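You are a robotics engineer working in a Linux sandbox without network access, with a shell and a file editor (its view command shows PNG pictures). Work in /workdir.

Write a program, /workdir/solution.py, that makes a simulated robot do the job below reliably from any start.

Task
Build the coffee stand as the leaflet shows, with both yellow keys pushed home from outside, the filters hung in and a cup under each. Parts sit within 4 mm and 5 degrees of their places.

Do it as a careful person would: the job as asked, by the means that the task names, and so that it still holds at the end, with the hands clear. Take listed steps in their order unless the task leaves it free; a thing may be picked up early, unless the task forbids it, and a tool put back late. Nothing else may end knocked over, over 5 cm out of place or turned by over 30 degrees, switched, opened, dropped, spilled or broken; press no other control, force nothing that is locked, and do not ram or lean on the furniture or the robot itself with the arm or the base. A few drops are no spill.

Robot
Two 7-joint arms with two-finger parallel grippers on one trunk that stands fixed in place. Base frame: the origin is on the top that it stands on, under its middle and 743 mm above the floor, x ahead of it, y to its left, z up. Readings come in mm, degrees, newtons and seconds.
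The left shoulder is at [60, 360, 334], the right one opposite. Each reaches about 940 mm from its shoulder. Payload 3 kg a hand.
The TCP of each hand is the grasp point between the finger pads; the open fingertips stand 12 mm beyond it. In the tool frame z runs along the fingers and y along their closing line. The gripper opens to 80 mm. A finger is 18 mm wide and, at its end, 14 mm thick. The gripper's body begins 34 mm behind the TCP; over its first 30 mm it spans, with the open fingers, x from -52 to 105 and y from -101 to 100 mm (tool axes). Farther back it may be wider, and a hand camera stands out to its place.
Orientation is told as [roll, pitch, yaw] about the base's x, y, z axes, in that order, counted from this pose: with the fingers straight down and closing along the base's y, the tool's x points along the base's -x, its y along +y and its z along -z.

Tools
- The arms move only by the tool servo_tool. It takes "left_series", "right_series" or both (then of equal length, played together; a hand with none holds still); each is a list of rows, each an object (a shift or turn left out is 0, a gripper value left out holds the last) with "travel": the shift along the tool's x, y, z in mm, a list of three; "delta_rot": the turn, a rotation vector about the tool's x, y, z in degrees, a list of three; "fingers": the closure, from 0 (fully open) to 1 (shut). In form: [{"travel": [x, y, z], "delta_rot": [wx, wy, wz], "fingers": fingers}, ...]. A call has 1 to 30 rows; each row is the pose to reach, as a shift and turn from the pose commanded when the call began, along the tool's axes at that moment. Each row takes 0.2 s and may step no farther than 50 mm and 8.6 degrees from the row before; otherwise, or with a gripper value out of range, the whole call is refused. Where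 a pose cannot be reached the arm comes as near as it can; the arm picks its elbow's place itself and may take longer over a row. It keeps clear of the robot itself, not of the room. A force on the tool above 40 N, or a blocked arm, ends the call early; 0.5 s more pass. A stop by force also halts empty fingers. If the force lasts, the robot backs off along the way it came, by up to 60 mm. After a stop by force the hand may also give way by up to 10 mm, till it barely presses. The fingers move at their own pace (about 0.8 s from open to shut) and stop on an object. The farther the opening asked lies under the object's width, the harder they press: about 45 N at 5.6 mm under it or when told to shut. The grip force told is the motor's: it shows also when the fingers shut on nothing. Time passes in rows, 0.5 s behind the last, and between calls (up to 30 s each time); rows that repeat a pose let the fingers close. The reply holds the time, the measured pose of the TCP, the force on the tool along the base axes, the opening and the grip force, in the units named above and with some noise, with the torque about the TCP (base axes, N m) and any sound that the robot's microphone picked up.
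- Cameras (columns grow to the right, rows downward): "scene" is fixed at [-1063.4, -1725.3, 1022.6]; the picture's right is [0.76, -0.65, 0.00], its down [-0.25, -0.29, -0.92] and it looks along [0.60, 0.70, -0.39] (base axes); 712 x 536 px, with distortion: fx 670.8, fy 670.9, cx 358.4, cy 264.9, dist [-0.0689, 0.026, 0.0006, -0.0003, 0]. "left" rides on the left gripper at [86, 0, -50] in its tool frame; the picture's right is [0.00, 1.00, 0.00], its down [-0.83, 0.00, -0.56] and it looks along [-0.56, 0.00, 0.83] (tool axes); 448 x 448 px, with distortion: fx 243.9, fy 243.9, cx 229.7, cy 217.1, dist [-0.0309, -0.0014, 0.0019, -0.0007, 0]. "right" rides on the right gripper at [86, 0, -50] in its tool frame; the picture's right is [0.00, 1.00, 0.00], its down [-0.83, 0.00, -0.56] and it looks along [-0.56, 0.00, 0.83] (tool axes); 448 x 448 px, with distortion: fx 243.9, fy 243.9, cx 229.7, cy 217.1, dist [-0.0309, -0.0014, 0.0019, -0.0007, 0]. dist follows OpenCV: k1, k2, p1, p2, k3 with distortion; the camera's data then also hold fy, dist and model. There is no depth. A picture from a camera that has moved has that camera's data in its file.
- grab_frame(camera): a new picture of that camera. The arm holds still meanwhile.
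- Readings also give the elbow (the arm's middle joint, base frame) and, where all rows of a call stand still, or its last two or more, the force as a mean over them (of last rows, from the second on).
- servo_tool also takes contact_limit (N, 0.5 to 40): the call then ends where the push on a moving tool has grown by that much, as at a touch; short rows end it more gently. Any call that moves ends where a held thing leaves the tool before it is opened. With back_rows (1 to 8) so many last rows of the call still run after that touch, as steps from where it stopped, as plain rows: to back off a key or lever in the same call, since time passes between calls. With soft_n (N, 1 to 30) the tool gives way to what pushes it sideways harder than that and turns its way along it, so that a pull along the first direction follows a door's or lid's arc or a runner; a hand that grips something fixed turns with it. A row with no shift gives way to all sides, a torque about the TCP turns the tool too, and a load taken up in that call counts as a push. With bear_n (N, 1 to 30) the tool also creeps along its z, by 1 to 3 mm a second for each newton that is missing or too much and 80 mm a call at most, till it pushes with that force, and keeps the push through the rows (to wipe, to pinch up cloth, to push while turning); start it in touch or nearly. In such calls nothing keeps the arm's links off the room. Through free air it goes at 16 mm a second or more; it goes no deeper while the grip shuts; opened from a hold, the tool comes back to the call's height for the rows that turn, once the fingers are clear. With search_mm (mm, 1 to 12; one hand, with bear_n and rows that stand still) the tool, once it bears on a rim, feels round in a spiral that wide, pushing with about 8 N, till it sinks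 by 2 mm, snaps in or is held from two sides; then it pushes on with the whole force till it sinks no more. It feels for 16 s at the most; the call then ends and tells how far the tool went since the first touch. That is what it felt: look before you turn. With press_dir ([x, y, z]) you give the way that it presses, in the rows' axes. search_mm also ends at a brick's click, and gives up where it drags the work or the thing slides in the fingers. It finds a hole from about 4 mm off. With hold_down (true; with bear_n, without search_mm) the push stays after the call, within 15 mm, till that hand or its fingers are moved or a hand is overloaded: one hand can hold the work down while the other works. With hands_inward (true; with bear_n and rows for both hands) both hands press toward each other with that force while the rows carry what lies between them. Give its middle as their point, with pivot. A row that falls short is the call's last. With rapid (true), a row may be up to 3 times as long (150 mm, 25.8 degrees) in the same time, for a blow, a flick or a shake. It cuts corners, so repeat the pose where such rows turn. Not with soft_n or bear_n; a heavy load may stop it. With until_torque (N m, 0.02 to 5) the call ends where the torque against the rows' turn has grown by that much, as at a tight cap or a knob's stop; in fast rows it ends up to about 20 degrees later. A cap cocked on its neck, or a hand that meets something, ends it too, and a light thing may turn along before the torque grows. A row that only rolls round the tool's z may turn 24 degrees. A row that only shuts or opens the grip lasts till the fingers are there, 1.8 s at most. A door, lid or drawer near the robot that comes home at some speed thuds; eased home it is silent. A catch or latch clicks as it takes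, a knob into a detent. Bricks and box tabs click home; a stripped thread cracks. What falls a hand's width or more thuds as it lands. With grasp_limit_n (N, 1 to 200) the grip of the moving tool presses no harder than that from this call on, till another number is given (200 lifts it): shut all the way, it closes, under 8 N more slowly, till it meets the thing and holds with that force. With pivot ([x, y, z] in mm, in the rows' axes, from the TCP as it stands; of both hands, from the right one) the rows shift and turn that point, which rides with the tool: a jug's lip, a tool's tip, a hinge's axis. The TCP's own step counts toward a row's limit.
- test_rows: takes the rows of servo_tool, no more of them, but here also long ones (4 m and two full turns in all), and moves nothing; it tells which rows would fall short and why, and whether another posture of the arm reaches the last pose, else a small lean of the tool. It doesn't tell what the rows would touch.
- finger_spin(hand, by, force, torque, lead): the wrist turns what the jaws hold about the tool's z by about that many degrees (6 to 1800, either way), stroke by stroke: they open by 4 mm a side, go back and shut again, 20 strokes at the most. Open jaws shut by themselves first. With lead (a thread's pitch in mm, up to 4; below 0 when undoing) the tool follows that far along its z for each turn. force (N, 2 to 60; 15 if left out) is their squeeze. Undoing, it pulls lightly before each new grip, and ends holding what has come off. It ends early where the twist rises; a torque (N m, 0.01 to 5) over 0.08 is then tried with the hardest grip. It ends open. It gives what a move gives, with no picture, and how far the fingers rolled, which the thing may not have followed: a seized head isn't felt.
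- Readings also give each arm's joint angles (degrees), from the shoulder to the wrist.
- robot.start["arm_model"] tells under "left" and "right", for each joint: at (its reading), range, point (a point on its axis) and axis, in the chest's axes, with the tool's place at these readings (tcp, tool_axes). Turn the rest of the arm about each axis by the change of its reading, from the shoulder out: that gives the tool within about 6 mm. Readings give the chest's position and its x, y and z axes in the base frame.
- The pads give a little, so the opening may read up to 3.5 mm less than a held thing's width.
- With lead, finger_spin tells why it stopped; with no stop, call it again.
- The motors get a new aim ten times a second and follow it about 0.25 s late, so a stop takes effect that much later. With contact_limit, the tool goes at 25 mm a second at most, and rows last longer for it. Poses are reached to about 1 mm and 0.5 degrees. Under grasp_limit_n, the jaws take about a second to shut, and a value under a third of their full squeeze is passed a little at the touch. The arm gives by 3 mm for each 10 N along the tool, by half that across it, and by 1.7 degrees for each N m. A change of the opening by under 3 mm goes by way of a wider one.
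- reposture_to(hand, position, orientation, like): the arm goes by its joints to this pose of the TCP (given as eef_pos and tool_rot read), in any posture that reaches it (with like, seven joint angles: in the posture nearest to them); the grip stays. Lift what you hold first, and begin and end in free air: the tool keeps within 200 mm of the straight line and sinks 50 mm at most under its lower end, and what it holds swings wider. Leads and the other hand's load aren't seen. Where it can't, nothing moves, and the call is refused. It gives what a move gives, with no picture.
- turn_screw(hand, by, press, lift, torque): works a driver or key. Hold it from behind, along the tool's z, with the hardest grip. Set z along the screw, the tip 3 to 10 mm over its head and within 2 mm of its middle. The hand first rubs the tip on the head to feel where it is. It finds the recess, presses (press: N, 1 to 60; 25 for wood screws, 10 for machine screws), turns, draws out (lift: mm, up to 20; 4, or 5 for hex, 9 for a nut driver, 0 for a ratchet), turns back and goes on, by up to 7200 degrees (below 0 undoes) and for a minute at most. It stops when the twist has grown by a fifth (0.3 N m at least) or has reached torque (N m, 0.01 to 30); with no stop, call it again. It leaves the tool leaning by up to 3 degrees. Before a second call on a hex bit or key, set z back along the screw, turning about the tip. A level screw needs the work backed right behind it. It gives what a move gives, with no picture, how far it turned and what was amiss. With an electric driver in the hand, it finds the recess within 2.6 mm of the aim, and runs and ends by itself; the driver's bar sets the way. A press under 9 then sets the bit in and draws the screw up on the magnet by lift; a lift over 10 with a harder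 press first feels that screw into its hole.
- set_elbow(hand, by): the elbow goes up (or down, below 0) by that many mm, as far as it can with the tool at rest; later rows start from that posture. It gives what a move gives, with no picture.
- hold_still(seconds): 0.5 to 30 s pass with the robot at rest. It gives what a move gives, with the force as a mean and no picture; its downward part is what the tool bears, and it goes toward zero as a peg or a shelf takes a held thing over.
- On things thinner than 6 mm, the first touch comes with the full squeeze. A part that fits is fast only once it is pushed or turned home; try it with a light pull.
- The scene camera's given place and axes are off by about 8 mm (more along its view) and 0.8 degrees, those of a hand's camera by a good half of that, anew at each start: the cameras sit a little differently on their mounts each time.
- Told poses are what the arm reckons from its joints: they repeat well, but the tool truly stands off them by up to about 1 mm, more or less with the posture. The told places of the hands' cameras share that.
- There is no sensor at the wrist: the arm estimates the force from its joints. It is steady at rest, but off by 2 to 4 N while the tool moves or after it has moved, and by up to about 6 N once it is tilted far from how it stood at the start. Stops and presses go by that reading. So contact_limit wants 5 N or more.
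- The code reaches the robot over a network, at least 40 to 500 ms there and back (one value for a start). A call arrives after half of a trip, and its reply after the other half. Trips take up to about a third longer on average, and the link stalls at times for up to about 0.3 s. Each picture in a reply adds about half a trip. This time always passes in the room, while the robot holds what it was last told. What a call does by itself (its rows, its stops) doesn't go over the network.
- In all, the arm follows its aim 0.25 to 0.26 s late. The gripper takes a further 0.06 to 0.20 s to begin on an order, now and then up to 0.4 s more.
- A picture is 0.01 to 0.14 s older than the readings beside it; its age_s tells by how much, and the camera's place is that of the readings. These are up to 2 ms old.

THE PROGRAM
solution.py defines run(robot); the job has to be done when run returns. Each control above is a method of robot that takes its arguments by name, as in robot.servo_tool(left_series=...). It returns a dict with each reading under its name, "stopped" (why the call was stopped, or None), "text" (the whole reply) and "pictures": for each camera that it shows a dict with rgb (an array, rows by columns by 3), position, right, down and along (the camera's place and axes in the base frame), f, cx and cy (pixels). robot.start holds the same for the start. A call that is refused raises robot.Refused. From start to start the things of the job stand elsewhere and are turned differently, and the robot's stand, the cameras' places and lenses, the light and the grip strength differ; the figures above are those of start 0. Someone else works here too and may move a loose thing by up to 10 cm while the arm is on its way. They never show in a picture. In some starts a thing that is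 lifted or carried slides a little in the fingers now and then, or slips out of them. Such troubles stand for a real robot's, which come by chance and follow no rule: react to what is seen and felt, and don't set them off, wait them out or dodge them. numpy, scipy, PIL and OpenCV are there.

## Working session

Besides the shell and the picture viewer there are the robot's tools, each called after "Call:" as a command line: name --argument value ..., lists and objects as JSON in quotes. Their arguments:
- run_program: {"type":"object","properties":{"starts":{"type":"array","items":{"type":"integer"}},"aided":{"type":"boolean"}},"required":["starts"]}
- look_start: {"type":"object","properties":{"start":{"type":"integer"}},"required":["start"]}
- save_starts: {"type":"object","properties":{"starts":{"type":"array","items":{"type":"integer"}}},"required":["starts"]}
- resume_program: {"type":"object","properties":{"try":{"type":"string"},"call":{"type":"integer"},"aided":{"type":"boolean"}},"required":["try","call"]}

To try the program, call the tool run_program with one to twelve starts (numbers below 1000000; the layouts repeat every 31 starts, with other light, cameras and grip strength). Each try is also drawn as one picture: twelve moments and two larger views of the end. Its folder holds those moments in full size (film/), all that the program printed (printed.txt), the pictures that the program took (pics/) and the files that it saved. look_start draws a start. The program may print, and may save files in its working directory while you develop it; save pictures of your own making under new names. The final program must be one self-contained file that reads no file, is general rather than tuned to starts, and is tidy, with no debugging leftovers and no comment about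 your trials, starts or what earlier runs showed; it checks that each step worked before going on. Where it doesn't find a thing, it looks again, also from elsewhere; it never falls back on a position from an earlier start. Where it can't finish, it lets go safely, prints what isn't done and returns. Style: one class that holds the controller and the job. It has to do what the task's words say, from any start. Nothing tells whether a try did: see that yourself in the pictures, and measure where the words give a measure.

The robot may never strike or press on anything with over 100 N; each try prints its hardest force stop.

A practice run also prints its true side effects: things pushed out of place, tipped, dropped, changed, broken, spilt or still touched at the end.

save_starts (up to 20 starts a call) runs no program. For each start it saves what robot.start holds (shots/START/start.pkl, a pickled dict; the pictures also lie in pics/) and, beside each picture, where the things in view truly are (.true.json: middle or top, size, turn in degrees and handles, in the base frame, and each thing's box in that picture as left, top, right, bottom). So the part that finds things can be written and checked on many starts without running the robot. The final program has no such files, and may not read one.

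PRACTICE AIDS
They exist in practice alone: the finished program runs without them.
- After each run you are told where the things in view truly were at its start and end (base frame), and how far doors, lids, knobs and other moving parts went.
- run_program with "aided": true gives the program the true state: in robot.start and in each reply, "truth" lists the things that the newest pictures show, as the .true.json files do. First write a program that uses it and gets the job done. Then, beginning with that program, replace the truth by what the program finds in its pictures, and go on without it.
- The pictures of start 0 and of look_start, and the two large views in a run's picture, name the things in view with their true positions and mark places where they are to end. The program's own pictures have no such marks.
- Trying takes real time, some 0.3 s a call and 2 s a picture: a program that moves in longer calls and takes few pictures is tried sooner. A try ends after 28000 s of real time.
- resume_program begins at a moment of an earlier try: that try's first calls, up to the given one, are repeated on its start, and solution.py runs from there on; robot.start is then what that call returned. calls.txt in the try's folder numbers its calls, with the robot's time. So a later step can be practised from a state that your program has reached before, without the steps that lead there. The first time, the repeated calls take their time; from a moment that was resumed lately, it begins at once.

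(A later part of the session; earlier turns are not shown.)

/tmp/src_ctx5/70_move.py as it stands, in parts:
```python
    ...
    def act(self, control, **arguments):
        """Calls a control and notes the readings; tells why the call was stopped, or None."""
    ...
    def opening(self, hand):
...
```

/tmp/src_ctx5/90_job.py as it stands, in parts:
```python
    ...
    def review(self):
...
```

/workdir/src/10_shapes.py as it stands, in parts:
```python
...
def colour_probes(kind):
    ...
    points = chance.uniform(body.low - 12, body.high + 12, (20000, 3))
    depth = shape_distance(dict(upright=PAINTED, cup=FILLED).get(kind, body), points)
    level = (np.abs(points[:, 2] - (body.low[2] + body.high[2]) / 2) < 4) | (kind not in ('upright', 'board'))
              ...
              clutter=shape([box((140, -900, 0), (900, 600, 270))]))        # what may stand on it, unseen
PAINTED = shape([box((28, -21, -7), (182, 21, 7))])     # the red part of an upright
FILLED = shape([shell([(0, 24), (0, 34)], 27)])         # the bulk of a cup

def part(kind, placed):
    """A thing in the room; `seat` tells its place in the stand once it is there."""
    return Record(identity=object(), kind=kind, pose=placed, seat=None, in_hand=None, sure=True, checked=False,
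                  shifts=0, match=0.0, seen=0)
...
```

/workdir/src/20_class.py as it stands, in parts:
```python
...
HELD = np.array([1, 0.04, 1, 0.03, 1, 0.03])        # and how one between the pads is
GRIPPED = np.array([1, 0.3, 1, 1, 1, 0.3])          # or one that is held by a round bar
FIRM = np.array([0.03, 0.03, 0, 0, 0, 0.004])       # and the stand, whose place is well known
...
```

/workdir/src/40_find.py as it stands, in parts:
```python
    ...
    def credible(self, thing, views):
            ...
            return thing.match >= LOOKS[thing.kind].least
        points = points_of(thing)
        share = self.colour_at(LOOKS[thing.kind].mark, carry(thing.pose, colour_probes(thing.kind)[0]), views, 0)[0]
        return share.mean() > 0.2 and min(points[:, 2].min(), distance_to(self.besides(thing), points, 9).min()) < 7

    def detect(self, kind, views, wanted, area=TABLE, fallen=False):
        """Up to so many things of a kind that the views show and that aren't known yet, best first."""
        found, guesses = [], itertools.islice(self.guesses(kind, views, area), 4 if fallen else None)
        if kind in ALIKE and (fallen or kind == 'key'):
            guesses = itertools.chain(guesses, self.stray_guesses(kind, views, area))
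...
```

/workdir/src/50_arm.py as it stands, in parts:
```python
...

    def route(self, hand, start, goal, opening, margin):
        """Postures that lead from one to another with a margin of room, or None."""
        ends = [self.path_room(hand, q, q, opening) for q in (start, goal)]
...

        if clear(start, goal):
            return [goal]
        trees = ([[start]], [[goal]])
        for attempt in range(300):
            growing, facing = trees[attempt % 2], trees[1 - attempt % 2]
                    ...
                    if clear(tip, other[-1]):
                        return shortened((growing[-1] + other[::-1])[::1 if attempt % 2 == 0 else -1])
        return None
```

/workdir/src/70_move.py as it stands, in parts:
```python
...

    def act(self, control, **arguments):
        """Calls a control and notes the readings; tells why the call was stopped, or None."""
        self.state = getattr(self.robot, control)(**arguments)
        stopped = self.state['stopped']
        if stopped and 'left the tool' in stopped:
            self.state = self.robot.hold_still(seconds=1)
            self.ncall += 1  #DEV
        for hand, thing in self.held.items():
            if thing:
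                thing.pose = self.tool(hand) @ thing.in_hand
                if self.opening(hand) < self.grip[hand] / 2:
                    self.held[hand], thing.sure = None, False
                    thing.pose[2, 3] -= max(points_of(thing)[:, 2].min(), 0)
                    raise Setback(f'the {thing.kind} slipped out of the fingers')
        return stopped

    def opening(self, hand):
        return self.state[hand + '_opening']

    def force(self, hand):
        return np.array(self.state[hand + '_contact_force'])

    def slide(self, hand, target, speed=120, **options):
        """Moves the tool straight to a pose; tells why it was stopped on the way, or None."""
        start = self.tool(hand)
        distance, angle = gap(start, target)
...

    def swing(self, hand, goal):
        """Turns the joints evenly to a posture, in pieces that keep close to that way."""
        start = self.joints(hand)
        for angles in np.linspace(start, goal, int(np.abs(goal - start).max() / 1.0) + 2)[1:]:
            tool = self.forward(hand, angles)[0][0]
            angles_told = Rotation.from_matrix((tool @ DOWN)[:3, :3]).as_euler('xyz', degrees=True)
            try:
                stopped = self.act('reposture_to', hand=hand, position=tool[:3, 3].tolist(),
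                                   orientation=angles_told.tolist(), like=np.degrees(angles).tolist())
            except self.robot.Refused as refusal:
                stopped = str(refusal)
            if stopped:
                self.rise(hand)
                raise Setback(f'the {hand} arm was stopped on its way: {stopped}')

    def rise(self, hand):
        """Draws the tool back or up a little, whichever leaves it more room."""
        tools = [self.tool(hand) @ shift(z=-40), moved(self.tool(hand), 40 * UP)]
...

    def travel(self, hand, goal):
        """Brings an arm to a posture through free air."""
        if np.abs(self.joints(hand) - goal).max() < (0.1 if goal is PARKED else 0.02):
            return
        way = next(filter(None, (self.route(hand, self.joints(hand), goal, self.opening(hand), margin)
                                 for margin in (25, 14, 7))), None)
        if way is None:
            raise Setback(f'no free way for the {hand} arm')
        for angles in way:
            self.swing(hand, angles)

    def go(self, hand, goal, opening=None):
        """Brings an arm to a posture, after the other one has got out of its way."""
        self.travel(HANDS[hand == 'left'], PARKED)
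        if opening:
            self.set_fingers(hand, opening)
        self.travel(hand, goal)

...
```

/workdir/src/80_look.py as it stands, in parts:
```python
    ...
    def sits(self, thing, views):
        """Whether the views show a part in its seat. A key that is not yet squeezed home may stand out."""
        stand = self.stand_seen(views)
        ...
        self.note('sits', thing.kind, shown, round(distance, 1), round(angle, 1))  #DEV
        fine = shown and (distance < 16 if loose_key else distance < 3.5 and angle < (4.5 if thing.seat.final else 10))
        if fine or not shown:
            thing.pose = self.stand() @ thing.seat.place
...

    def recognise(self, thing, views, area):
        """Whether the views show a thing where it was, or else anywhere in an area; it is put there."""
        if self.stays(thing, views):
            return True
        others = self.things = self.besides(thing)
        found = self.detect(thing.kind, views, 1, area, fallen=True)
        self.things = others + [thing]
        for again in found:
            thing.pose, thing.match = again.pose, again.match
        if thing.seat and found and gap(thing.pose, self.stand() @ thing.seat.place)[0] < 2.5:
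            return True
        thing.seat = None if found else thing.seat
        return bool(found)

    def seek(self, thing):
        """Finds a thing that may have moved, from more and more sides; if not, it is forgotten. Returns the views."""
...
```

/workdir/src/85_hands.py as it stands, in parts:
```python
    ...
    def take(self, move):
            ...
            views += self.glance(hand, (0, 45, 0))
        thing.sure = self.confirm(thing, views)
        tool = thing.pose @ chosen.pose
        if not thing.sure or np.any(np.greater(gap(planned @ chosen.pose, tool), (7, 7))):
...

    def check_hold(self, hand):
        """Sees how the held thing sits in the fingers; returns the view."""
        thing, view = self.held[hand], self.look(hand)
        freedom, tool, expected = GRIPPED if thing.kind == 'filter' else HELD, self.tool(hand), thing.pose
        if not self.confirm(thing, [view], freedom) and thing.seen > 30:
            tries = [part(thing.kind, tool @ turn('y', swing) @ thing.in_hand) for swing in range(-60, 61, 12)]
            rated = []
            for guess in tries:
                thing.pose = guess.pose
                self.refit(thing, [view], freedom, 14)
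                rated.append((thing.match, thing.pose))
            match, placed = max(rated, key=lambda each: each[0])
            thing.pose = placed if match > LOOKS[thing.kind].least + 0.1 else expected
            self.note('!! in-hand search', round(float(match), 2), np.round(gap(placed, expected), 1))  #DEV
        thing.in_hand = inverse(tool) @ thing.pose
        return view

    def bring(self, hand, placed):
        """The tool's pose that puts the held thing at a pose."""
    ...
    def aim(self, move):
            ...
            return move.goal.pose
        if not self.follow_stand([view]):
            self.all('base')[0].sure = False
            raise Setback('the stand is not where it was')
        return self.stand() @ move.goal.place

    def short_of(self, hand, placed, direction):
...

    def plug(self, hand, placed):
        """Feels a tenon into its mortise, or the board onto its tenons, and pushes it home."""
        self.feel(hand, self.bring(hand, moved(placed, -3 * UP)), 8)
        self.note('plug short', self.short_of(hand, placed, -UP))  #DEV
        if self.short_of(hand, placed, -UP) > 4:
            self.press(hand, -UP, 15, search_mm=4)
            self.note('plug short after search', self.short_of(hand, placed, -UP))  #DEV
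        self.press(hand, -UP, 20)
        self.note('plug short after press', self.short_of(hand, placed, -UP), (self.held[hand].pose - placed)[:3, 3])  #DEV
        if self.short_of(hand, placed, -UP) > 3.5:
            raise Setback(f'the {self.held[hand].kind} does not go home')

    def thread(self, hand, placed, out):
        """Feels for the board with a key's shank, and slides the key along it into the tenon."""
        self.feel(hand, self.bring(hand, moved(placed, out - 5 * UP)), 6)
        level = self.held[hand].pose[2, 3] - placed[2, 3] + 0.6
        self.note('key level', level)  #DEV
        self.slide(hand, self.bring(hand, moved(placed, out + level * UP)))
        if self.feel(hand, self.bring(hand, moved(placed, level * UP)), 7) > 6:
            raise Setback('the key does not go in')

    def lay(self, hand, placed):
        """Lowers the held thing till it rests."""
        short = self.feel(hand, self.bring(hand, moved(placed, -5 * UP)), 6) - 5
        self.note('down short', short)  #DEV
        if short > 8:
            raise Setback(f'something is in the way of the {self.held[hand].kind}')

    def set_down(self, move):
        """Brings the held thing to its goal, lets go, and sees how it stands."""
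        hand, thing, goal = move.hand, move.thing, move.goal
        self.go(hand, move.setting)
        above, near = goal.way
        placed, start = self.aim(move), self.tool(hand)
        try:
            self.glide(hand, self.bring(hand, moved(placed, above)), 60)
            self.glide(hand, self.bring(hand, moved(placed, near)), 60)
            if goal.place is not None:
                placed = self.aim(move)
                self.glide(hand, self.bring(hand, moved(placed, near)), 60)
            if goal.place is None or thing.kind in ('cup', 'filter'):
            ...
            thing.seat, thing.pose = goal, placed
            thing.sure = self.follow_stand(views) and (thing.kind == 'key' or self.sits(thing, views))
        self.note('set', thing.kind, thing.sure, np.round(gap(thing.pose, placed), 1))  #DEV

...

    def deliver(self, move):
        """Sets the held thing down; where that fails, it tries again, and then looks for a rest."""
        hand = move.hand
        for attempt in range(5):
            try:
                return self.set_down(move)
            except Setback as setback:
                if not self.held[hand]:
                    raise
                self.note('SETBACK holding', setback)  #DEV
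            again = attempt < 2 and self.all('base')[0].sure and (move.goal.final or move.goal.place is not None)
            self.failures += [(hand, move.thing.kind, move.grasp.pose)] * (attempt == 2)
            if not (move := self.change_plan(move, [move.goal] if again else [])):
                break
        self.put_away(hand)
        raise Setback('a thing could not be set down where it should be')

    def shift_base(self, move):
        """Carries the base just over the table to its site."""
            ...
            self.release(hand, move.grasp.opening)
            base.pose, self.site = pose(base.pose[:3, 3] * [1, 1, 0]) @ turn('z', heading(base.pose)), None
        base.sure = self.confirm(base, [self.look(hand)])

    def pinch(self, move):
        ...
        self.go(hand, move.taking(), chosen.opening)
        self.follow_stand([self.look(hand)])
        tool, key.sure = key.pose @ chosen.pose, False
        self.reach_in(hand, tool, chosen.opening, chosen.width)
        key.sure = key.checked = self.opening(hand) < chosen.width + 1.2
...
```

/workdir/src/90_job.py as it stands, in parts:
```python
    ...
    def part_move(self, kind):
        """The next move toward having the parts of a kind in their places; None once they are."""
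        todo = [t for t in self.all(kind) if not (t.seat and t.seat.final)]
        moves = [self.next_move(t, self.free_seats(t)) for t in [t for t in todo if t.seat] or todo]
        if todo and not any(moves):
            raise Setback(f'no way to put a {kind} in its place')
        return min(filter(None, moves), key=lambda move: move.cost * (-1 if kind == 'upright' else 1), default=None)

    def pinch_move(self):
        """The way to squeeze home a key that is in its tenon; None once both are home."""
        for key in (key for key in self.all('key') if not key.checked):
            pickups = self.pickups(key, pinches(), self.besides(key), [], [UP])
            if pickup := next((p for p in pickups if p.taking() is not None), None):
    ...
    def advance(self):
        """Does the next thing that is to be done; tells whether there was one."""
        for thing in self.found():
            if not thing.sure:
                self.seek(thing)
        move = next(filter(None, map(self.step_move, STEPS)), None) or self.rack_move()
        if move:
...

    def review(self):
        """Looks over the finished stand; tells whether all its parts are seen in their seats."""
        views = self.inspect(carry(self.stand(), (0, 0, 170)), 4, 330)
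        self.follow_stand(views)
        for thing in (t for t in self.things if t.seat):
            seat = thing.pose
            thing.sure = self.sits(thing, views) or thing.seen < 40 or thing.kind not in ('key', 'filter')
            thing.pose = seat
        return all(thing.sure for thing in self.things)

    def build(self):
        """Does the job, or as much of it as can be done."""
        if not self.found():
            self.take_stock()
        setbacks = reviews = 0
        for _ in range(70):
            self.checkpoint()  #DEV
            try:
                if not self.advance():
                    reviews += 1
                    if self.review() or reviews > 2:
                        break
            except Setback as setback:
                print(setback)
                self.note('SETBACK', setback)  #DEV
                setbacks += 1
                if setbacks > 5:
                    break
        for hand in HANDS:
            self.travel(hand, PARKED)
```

```bash
cd /workdir; python3 - <<'E'
from ed import *
rep('80_look.py',"""        fine = shown and (distance < 16 if loose_key else distance < 3.5 and angle < (4.5 if thing.seat.final else 10))
""","""        by_feel = loose_key or thing.kind in ('upright', 'board') or not thing.seat.final
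        fine = shown and distance < (16 if loose_key else 7 if by_feel else 3.5) and angle < (10 if by_feel else 4.5)
""")
rep('80_look.py','''        """Whether the views show a part in its seat. A key that is not yet squeezed home may stand out."""''','''        """Whether the views show a part in its seat; roughly will do where it is brought home by feel."""''')
sub('80_look.py','    def recognise(self','    def seek(self','''    def recognise(self, thing, views, area):
        """Whether the views show a thing where it was, or else anywhere in an area; it is put there."""
        if self.stays(thing, views):
            return True
        seat, self.things = thing.seat, self.besides(thing)
        found = [thing] if seat and plain(thing) else self.detect(thing.kind, views, 1, area, fallen=True)
        self.things.append(thing)
        for again in found:
            thing.pose, thing.match = again.pose, again.match
            if seat and np.any(np.greater(gap(thing.pose, self.stand() @ seat.place), (3.5, 4.5))):
                thing.seat = None
        return bool(found) or bool(seat and self.has_colour(thing, views))

''')
rep('40_find.py','''        points = points_of(thing)
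        share = self.colour_at(LOOKS[thing.kind].mark, carry(thing.pose, colour_probes(thing.kind)[0]), views, 0)[0]
        return share.mean() > 0.2 and min(points[:, 2].min(), distance_to(self.besides(thing), points, 9).min()) < 7
''','''        points = points_of(thing)
        air = min(points[:, 2].min(), distance_to(self.besides(thing), points, 9).min())
        return air < 7 and self.has_colour(thing, views)

    def has_colour(self, thing, views):
        points = carry(thing.pose, colour_probes(thing.kind)[0])
        return self.colour_at(LOOKS[thing.kind].mark, points, views, 0)[0].mean() > 0.2
''')
rep('10_shapes.py',"dict(upright=PAINTED, cup=FILLED).get(kind, body)","COLOURED.get(kind, body)")
sub('10_shapes.py',"PAINTED = shape","\n\ndef part(","""COLOURED = dict(upright=shape([box((28, -21, -7), (182, 21, 7))]),  # where a thing's colour is, if not all over it
                cup=shape([shell([(0, 24), (0, 34)], 27)]), filter=shape(SHAPES['filter'].solids[-1:]))
""")

# ---------------------------------------------------------------- moving
sub('70_move.py','    def act(self','    def opening(self','''    def act(self, control, **arguments):
        """Calls a control and notes the readings; tells why the call was stopped, or None."""
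        self.state = getattr(self.robot, control)(**arguments)
        stopped = self.state['stopped'] or ('it leant on something' if 'leant on' in self.state['text'] else None)
        if stopped and 'left the tool' in stopped:
            self.state = self.robot.hold_still(seconds=1)
            self.ncall += 1  #DEV
        for hand, thing in self.held.items():
            if thing:
                thing.pose = self.tool(hand) @ thing.in_hand
                if self.opening(hand) < self.grip[hand] / 2:
                    self.lose(hand)
        return stopped

    def lose(self, hand):
        """Notes that the held thing has fallen, and that it may have hit others."""
        thing, self.held[hand] = self.held[hand], None
        thing.pose = moved(thing.pose, -max(points_of(thing)[:, 2].min(), 0) * UP)
        for other in self.found():
            other.sure &= bool(distance_to([other], points_of(thing)[::4], 60).min() > 50 or other.kind == 'leaflet')
        thing.match = 0.0
        self.set_fingers(hand, self.grip[hand])
        raise Setback(f'the {thing.kind} slipped out of the fingers')

''')
sub('70_move.py','    def swing(self','    def rise(self','''    def swing(self, hand, goal):
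        """Turns the joints evenly to a posture, in pieces that keep close to that way."""
        start = self.joints(hand)
        for angles in np.linspace(start, goal, int(np.abs(goal - start).max() / 1.0) + 2)[1:]:
            tool = self.forward(hand, angles)[0][0]
            angles_told = Rotation.from_matrix((tool @ DOWN)[:3, :3]).as_euler('xyz', degrees=True)
            try:
                stopped = self.act('reposture_to', hand=hand, position=tool[:3, 3].tolist(),
                                   orientation=angles_told.tolist(), like=np.degrees(angles).tolist())
            except self.robot.Refused:
                return False
            if stopped and 'left the tool' not in stopped:
                self.rise(hand)
                return False
        return gap(self.tool(hand), tool)[0] < 15

''')
rep('70_move.py','in pieces that keep close to that way."""','in pieces that keep close to that way; tells whether it got there."""')
sub('70_move.py','    def travel(self','    def go(self','''    def travel(self, hand, goal):
        """Brings an arm to a posture through free air; where it is stopped, it tries by another way."""
        if np.abs(self.joints(hand) - goal).max() < (0.1 if goal is PARKED else 0.02):
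            return
        for attempt in range(4):
            way = next(filter(None, (self.route(hand, self.joints(hand), goal, self.opening(hand), margin, attempt > 0)
                                     for margin in (25, 14, 7))), None)
            if way and all(self.swing(hand, angles) for angles in way):
                return
            self.note('!! no way' if way is None else '!! stopped', hand, np.degrees(self.joints(hand)), np.degrees(goal))  #DEV
            if way is None and attempt:
                break
            if way is None:
                self.rise(hand)
        raise Setback(f'no free way for the {hand} arm')

''')
rep('50_arm.py','''    def route(self, hand, start, goal, opening, margin):
        """Postures that lead from one to another with a margin of room, or None."""''','''    def route(self, hand, start, goal, opening, margin, roundabout=False):
        """Postures that lead from one to another with a margin of room, or None."""''')
rep('50_arm.py',"""        if clear(start, goal):
            return [goal]
        trees = ([[start]], [[goal]])
        for attempt in range(300):""","""        if not roundabout and clear(start, goal):
            return [goal]
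        trees = ([[start]], [[goal]])
        for attempt in range(8 * roundabout, 300):""")
rep('50_arm.py',"""                        return shortened((growing[-1] + other[::-1])[::1 if attempt % 2 == 0 else -1])
""","""                        way = (growing[-1] + other[::-1])[::1 if attempt % 2 == 0 else -1]
                        return way[1:] if roundabout else shortened(way)
""")

# ---------------------------------------------------------------- hands
sub('85_hands.py','    def check_hold(self','    def bring(self','''    def check_hold(self, hand):
        """Sees how the held thing sits in the fingers; returns the view."""
        thing, view = self.held[hand], self.look(hand)
        freedom, tool, expected = GRIPPED if thing.kind == 'filter' else HELD, self.tool(hand), thing.pose
        self.confirm(thing, [view], SLID if thing.kind == 'key' else freedom)
        if thing.match < LOOKS[thing.kind].least + 0.1 and thing.seen > 30:
            best = copy.copy(thing)
            for swing in range(-60, 61, 12):
                thing.pose = tool @ turn('y', swing) @ thing.in_hand
                self.refit(thing, [view], freedom, 14)
                best = copy.copy(thing) if thing.match > max(best.match + 0.05, LOOKS[thing.kind].least + 0.1) else best
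            thing.pose = best.pose
            self.note('!! in-hand search', round(float(best.match), 2), np.round(gap(best.pose, expected), 1))  #DEV
        thing.in_hand = inverse(tool) @ thing.pose
        return view

''')
rep('85_hands.py',"freedom, tool, expected = GRIPPED if thing.kind == 'filter' else HELD, self.tool(hand), thing.pose","freedom, tool = GRIPPED if thing.kind == 'filter' else HELD, self.tool(hand)\n        expected = thing.pose  #DEV")
rep('20_class.py',"GRIPPED =","SLID = np.array([1, 0.04, 0.3, 0.005, 0.008, 0.005])    # or one that is too small to show its turn\nGRIPPED =")
rep('85_hands.py',"""        if not self.follow_stand([view]):
            self.all('base')[0].sure = False
            raise Setback('the stand is not where it was')
        return self.stand() @ move.goal.place
""","""        stand = self.stand_seen([view], STEPS[:4] if move.thing.kind == 'key' else ('base', 'board'))
        if stand is None:
            raise Setback('the stand is not where it was')
        return stand @ move.goal.place
""")
sub('85_hands.py','    def plug(self','    def lay(self','''    def plug(self, hand, placed):
        """Feels a tenon into its mortise, or the board onto its tenons, and pushes it home."""
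        for offset in ((0, 0), (2.2, 0), (-2.2, 0), (0, 2.2), (0, -2.2), (4.4, 0), (-4.4, 0), (0, 0)):
            aimed = moved(placed, self.stand()[:3, :2] @ offset)
            if (short := self.short_of(hand, placed, -UP)) < 45:
                self.slide(hand, moved(self.tool(hand), 4 * UP), 30)
                self.slide(hand, self.bring(hand, moved(aimed, (short + 4) * UP)), 30)
            self.feel(hand, self.bring(hand, moved(aimed, -3 * UP)), 10)
            self.note('plug short', offset, self.short_of(hand, placed, -UP))  #DEV
            if self.short_of(hand, placed, -UP) < ENTRY[self.held[hand].kind] - 5:
                break
        else:
            self.press(hand, -UP, 15, search_mm=8)
        self.press(hand, -UP, 20)
        if self.short_of(hand, placed, -UP) > 3.5:
            self.press(hand, -UP, 25, search_mm=3)
        self.note('plug short after press', self.short_of(hand, placed, -UP), (self.held[hand].pose - placed)[:3, 3])  #DEV
        if self.short_of(hand, placed, -UP) > 3.5:
            raise Setback(f'the {self.held[hand].kind} does not go home')

    def thread(self, hand, placed, out):
        """Feels for the board with a key's shank, and slides the key along it into the tenon.

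        A key that sticks on its way is let go for a moment, so that it can settle.
        """
        self.feel(hand, self.bring(hand, moved(placed, out - 5 * UP)), 6)
        level = self.held[hand].pose[2, 3] - placed[2, 3] + 0.5
        self.slide(hand, self.bring(hand, moved(placed, out + level * UP)))
        home = self.bring(hand, moved(placed, level * UP))
        short = self.feel(hand, home, 9)
        self.note('key level', level, 'short', short)  #DEV
        if 6 < short < 20:
            self.set_fingers(hand, 21)
            self.set_fingers(hand, 0)
            short = self.feel(hand, home, 9)
            self.note('key short again', short)  #DEV
        if short > 12:
            raise Setback('the key does not go in')

''')
rep('85_hands.py',"""        for offset in ((0, 0), (2.2, 0), (-2.2, 0), (0, 2.2), (0, -2.2), (4.4, 0), (-4.4, 0), (0, 0)):
            aimed = moved(placed, self.stand()[:3, :2] @ offset)
            if (short := self.short_of(hand, placed, -UP)) < 45:
                self.slide(hand, moved(self.tool(hand), 4 * UP), 30)
                self.slide(hand, self.bring(hand, moved(aimed, (short + 4) * UP)), 30)
""","""        entry = TENON if self.held[hand].kind == 'upright' else 38
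        for attempt, offset in enumerate(((0, 0), (2.2, 0), (-2.2, 0), (0, 2.2), (0, -2.2), (4.4, 0), (-4.4, 0), (0, 0))):
            aimed = moved(placed, self.stand()[:3, :2] @ offset)
            if attempt:
                self.slide(hand, self.bring(hand, moved(aimed, (self.short_of(hand, placed, -UP) + 5) * UP)), 15)
""")
rep('85_hands.py',"< ENTRY[self.held[hand].kind] - 5:","< entry - 6:")
rep('85_hands.py',"""            thing.sure = self.follow_stand(views) and (thing.kind == 'key' or self.sits(thing, views))
""","""            thing.sure = self.sits(thing, views)
""")
rep('85_hands.py',"""            thing.sure = self.confirm(thing, views)
        else:""","""            thing.sure = self.confirm(thing, views) and plain(thing)
        else:""")
rep('85_hands.py',"""            base.pose, self.site = pose(base.pose[:3, 3] * [1, 1, 0]) @ turn('z', heading(base.pose)), None
        base.sure = self.confirm(base, [self.look(hand)])
""","""            base.pose, self.site = pose(base.pose[:3, 3] * [1, 1, 0]) @ turn('z', heading(base.pose)), None
""")
rep('85_hands.py',"""        self.follow_stand([self.look(hand)])
        tool, key.sure = key.pose @ chosen.pose, False
""","""        stand = self.stand_seen([self.look(hand)], STEPS[:4])
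        if stand is None:
            raise Setback('the stand is not where it was')
        tool, key.sure = stand @ key.seat.place @ chosen.pose, False
""")
sub('85_hands.py','    def deliver(self','    def shift_base(self','''    def deliver(self, move):
        """Sets the held thing down; where that fails, it tries again, and then looks for a rest."""
        hand, goal = move.hand, move.goal
        for attempt in range(5):
            try:
                return self.set_down(move)
            except Setback as setback:
                if not self.held[hand]:
                    raise
                self.note('SETBACK holding', setback)  #DEV
            again = attempt < 2 and self.all('base')[0].sure and (goal.final or goal.place is not None)
            self.failures += [(hand, move.thing.kind, move.grasp.pose)] * (attempt == 2)
            if not (move := self.change_plan(move, [goal] if again else [])):
                break
        self.put_away(hand)
        raise Setback('a thing could not be set down where it should be')

''')
# ---------------------------------------------------------------- job
rep('90_job.py',"""        for thing in self.found():
            if not thing.sure:
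                self.seek(thing)
""","""        self.make_sure()
""")
rep('90_job.py',"""        todo = [t for t in self.all(kind) if not (t.seat and t.seat.final)]
        moves = [self.next_move(t, self.free_seats(t)) for t in [t for t in todo if t.seat] or todo]
""","""        todo = [t for t in self.all(kind) if not (t.seat and t.seat.final)]
        seats = self.built(STEPS[:1] + (kind,))
        strays = [t for t in self.found() if todo and self.loose(t) and points_of(t)[:, 2].max() > 28
                  and distance_to(seats, points_of(t), 3).min() < 2]
        for thing in (t for t in strays if t.kind != kind):
            if move := self.next_move(thing):
                return move
        first = [t for t in todo if t.seat or t in strays]
        moves = [self.next_move(t, self.free_seats(t)) for t in first or todo]
""")
sub('90_job.py','    def review(self',None,'''    def review(self):
        """Looks over the finished stand; tells whether all its parts are seen in their seats."""
        views = list(itertools.islice(self.inspect(carry(self.stand(), (0, 0, 170)), 330), 4))
        for thing in (t for t in self.things if t.seat):
            thing.sure = self.sits(thing, views) or thing.seen < 40 or thing.kind not in ('key', 'filter')
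            thing.pose = self.stand() @ thing.seat.place
        return all(thing.sure for thing in self.things)

    def undone(self):
        """What is left of the job, in words."""
        done = [t.kind for t in self.found() if t.seat and t.seat.final and (t.checked or t.kind != 'key')]
        left = [f'{LOOKS[kind].count - done.count(kind)} x {kind}' for kind in STEPS[1:] if done.count(kind) < LOOKS[kind].count]
        return left + ['the rack is not back in its place'] * self.rack_astray()

    def work(self):
        """Takes step after step till the stand is seen to be finished, or too much has gone wrong."""
        setbacks = reviews = 0
        for _ in range(80):
            self.checkpoint()  #DEV
            try:
                if not self.found():
                    self.take_stock()
                if not self.advance():
                    reviews += 1
                    if self.review() or reviews > 2:
                        return
            except Setback as setback:
                self.note('SETBACK', setback)  #DEV
                setbacks += 1
                if setbacks > 12:
                    return print('Giving up:', setback)

    def build(self):
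        """Does the job, or as much of it as can be done, and leaves both hands empty and clear."""
        try:
            self.work()
        finally:
            for hand in HANDS:
                with contextlib.suppress(Setback):
                    if self.held[hand]:
                        self.put_away(hand)
                    self.travel(hand, PARKED)
            print('Not done: ' + ', '.join(self.undone()) if self.undone() else 'The coffee stand is built.')
''')
E
grep -n "follow_stand\|view_from\|look_around\|resting\|key_guesses\|self.nooks" src/*.py; python3 build.py dev; python3 t23.py 015_start17 cup 199 202 204 | tail -1;  python3 t23.py 015_start12 key 534 538 541 | tail -1; pip list 2>/dev/null | grep -i -E "flake|lint"
```

```text
2.6s [ 577.04 -371.79   29.  ] [] {((621.0, -299.0, 21.0), -9.0, 88), ((551.0, 444.0, 29.0), 62.0, 0)}
0.4s [549.2  307.93  20.7 ] [] {((354.0, -225.0, 225.0), -89.0, 0), ((256.0, 356.0, 8.0), -23.0, 90)}
```

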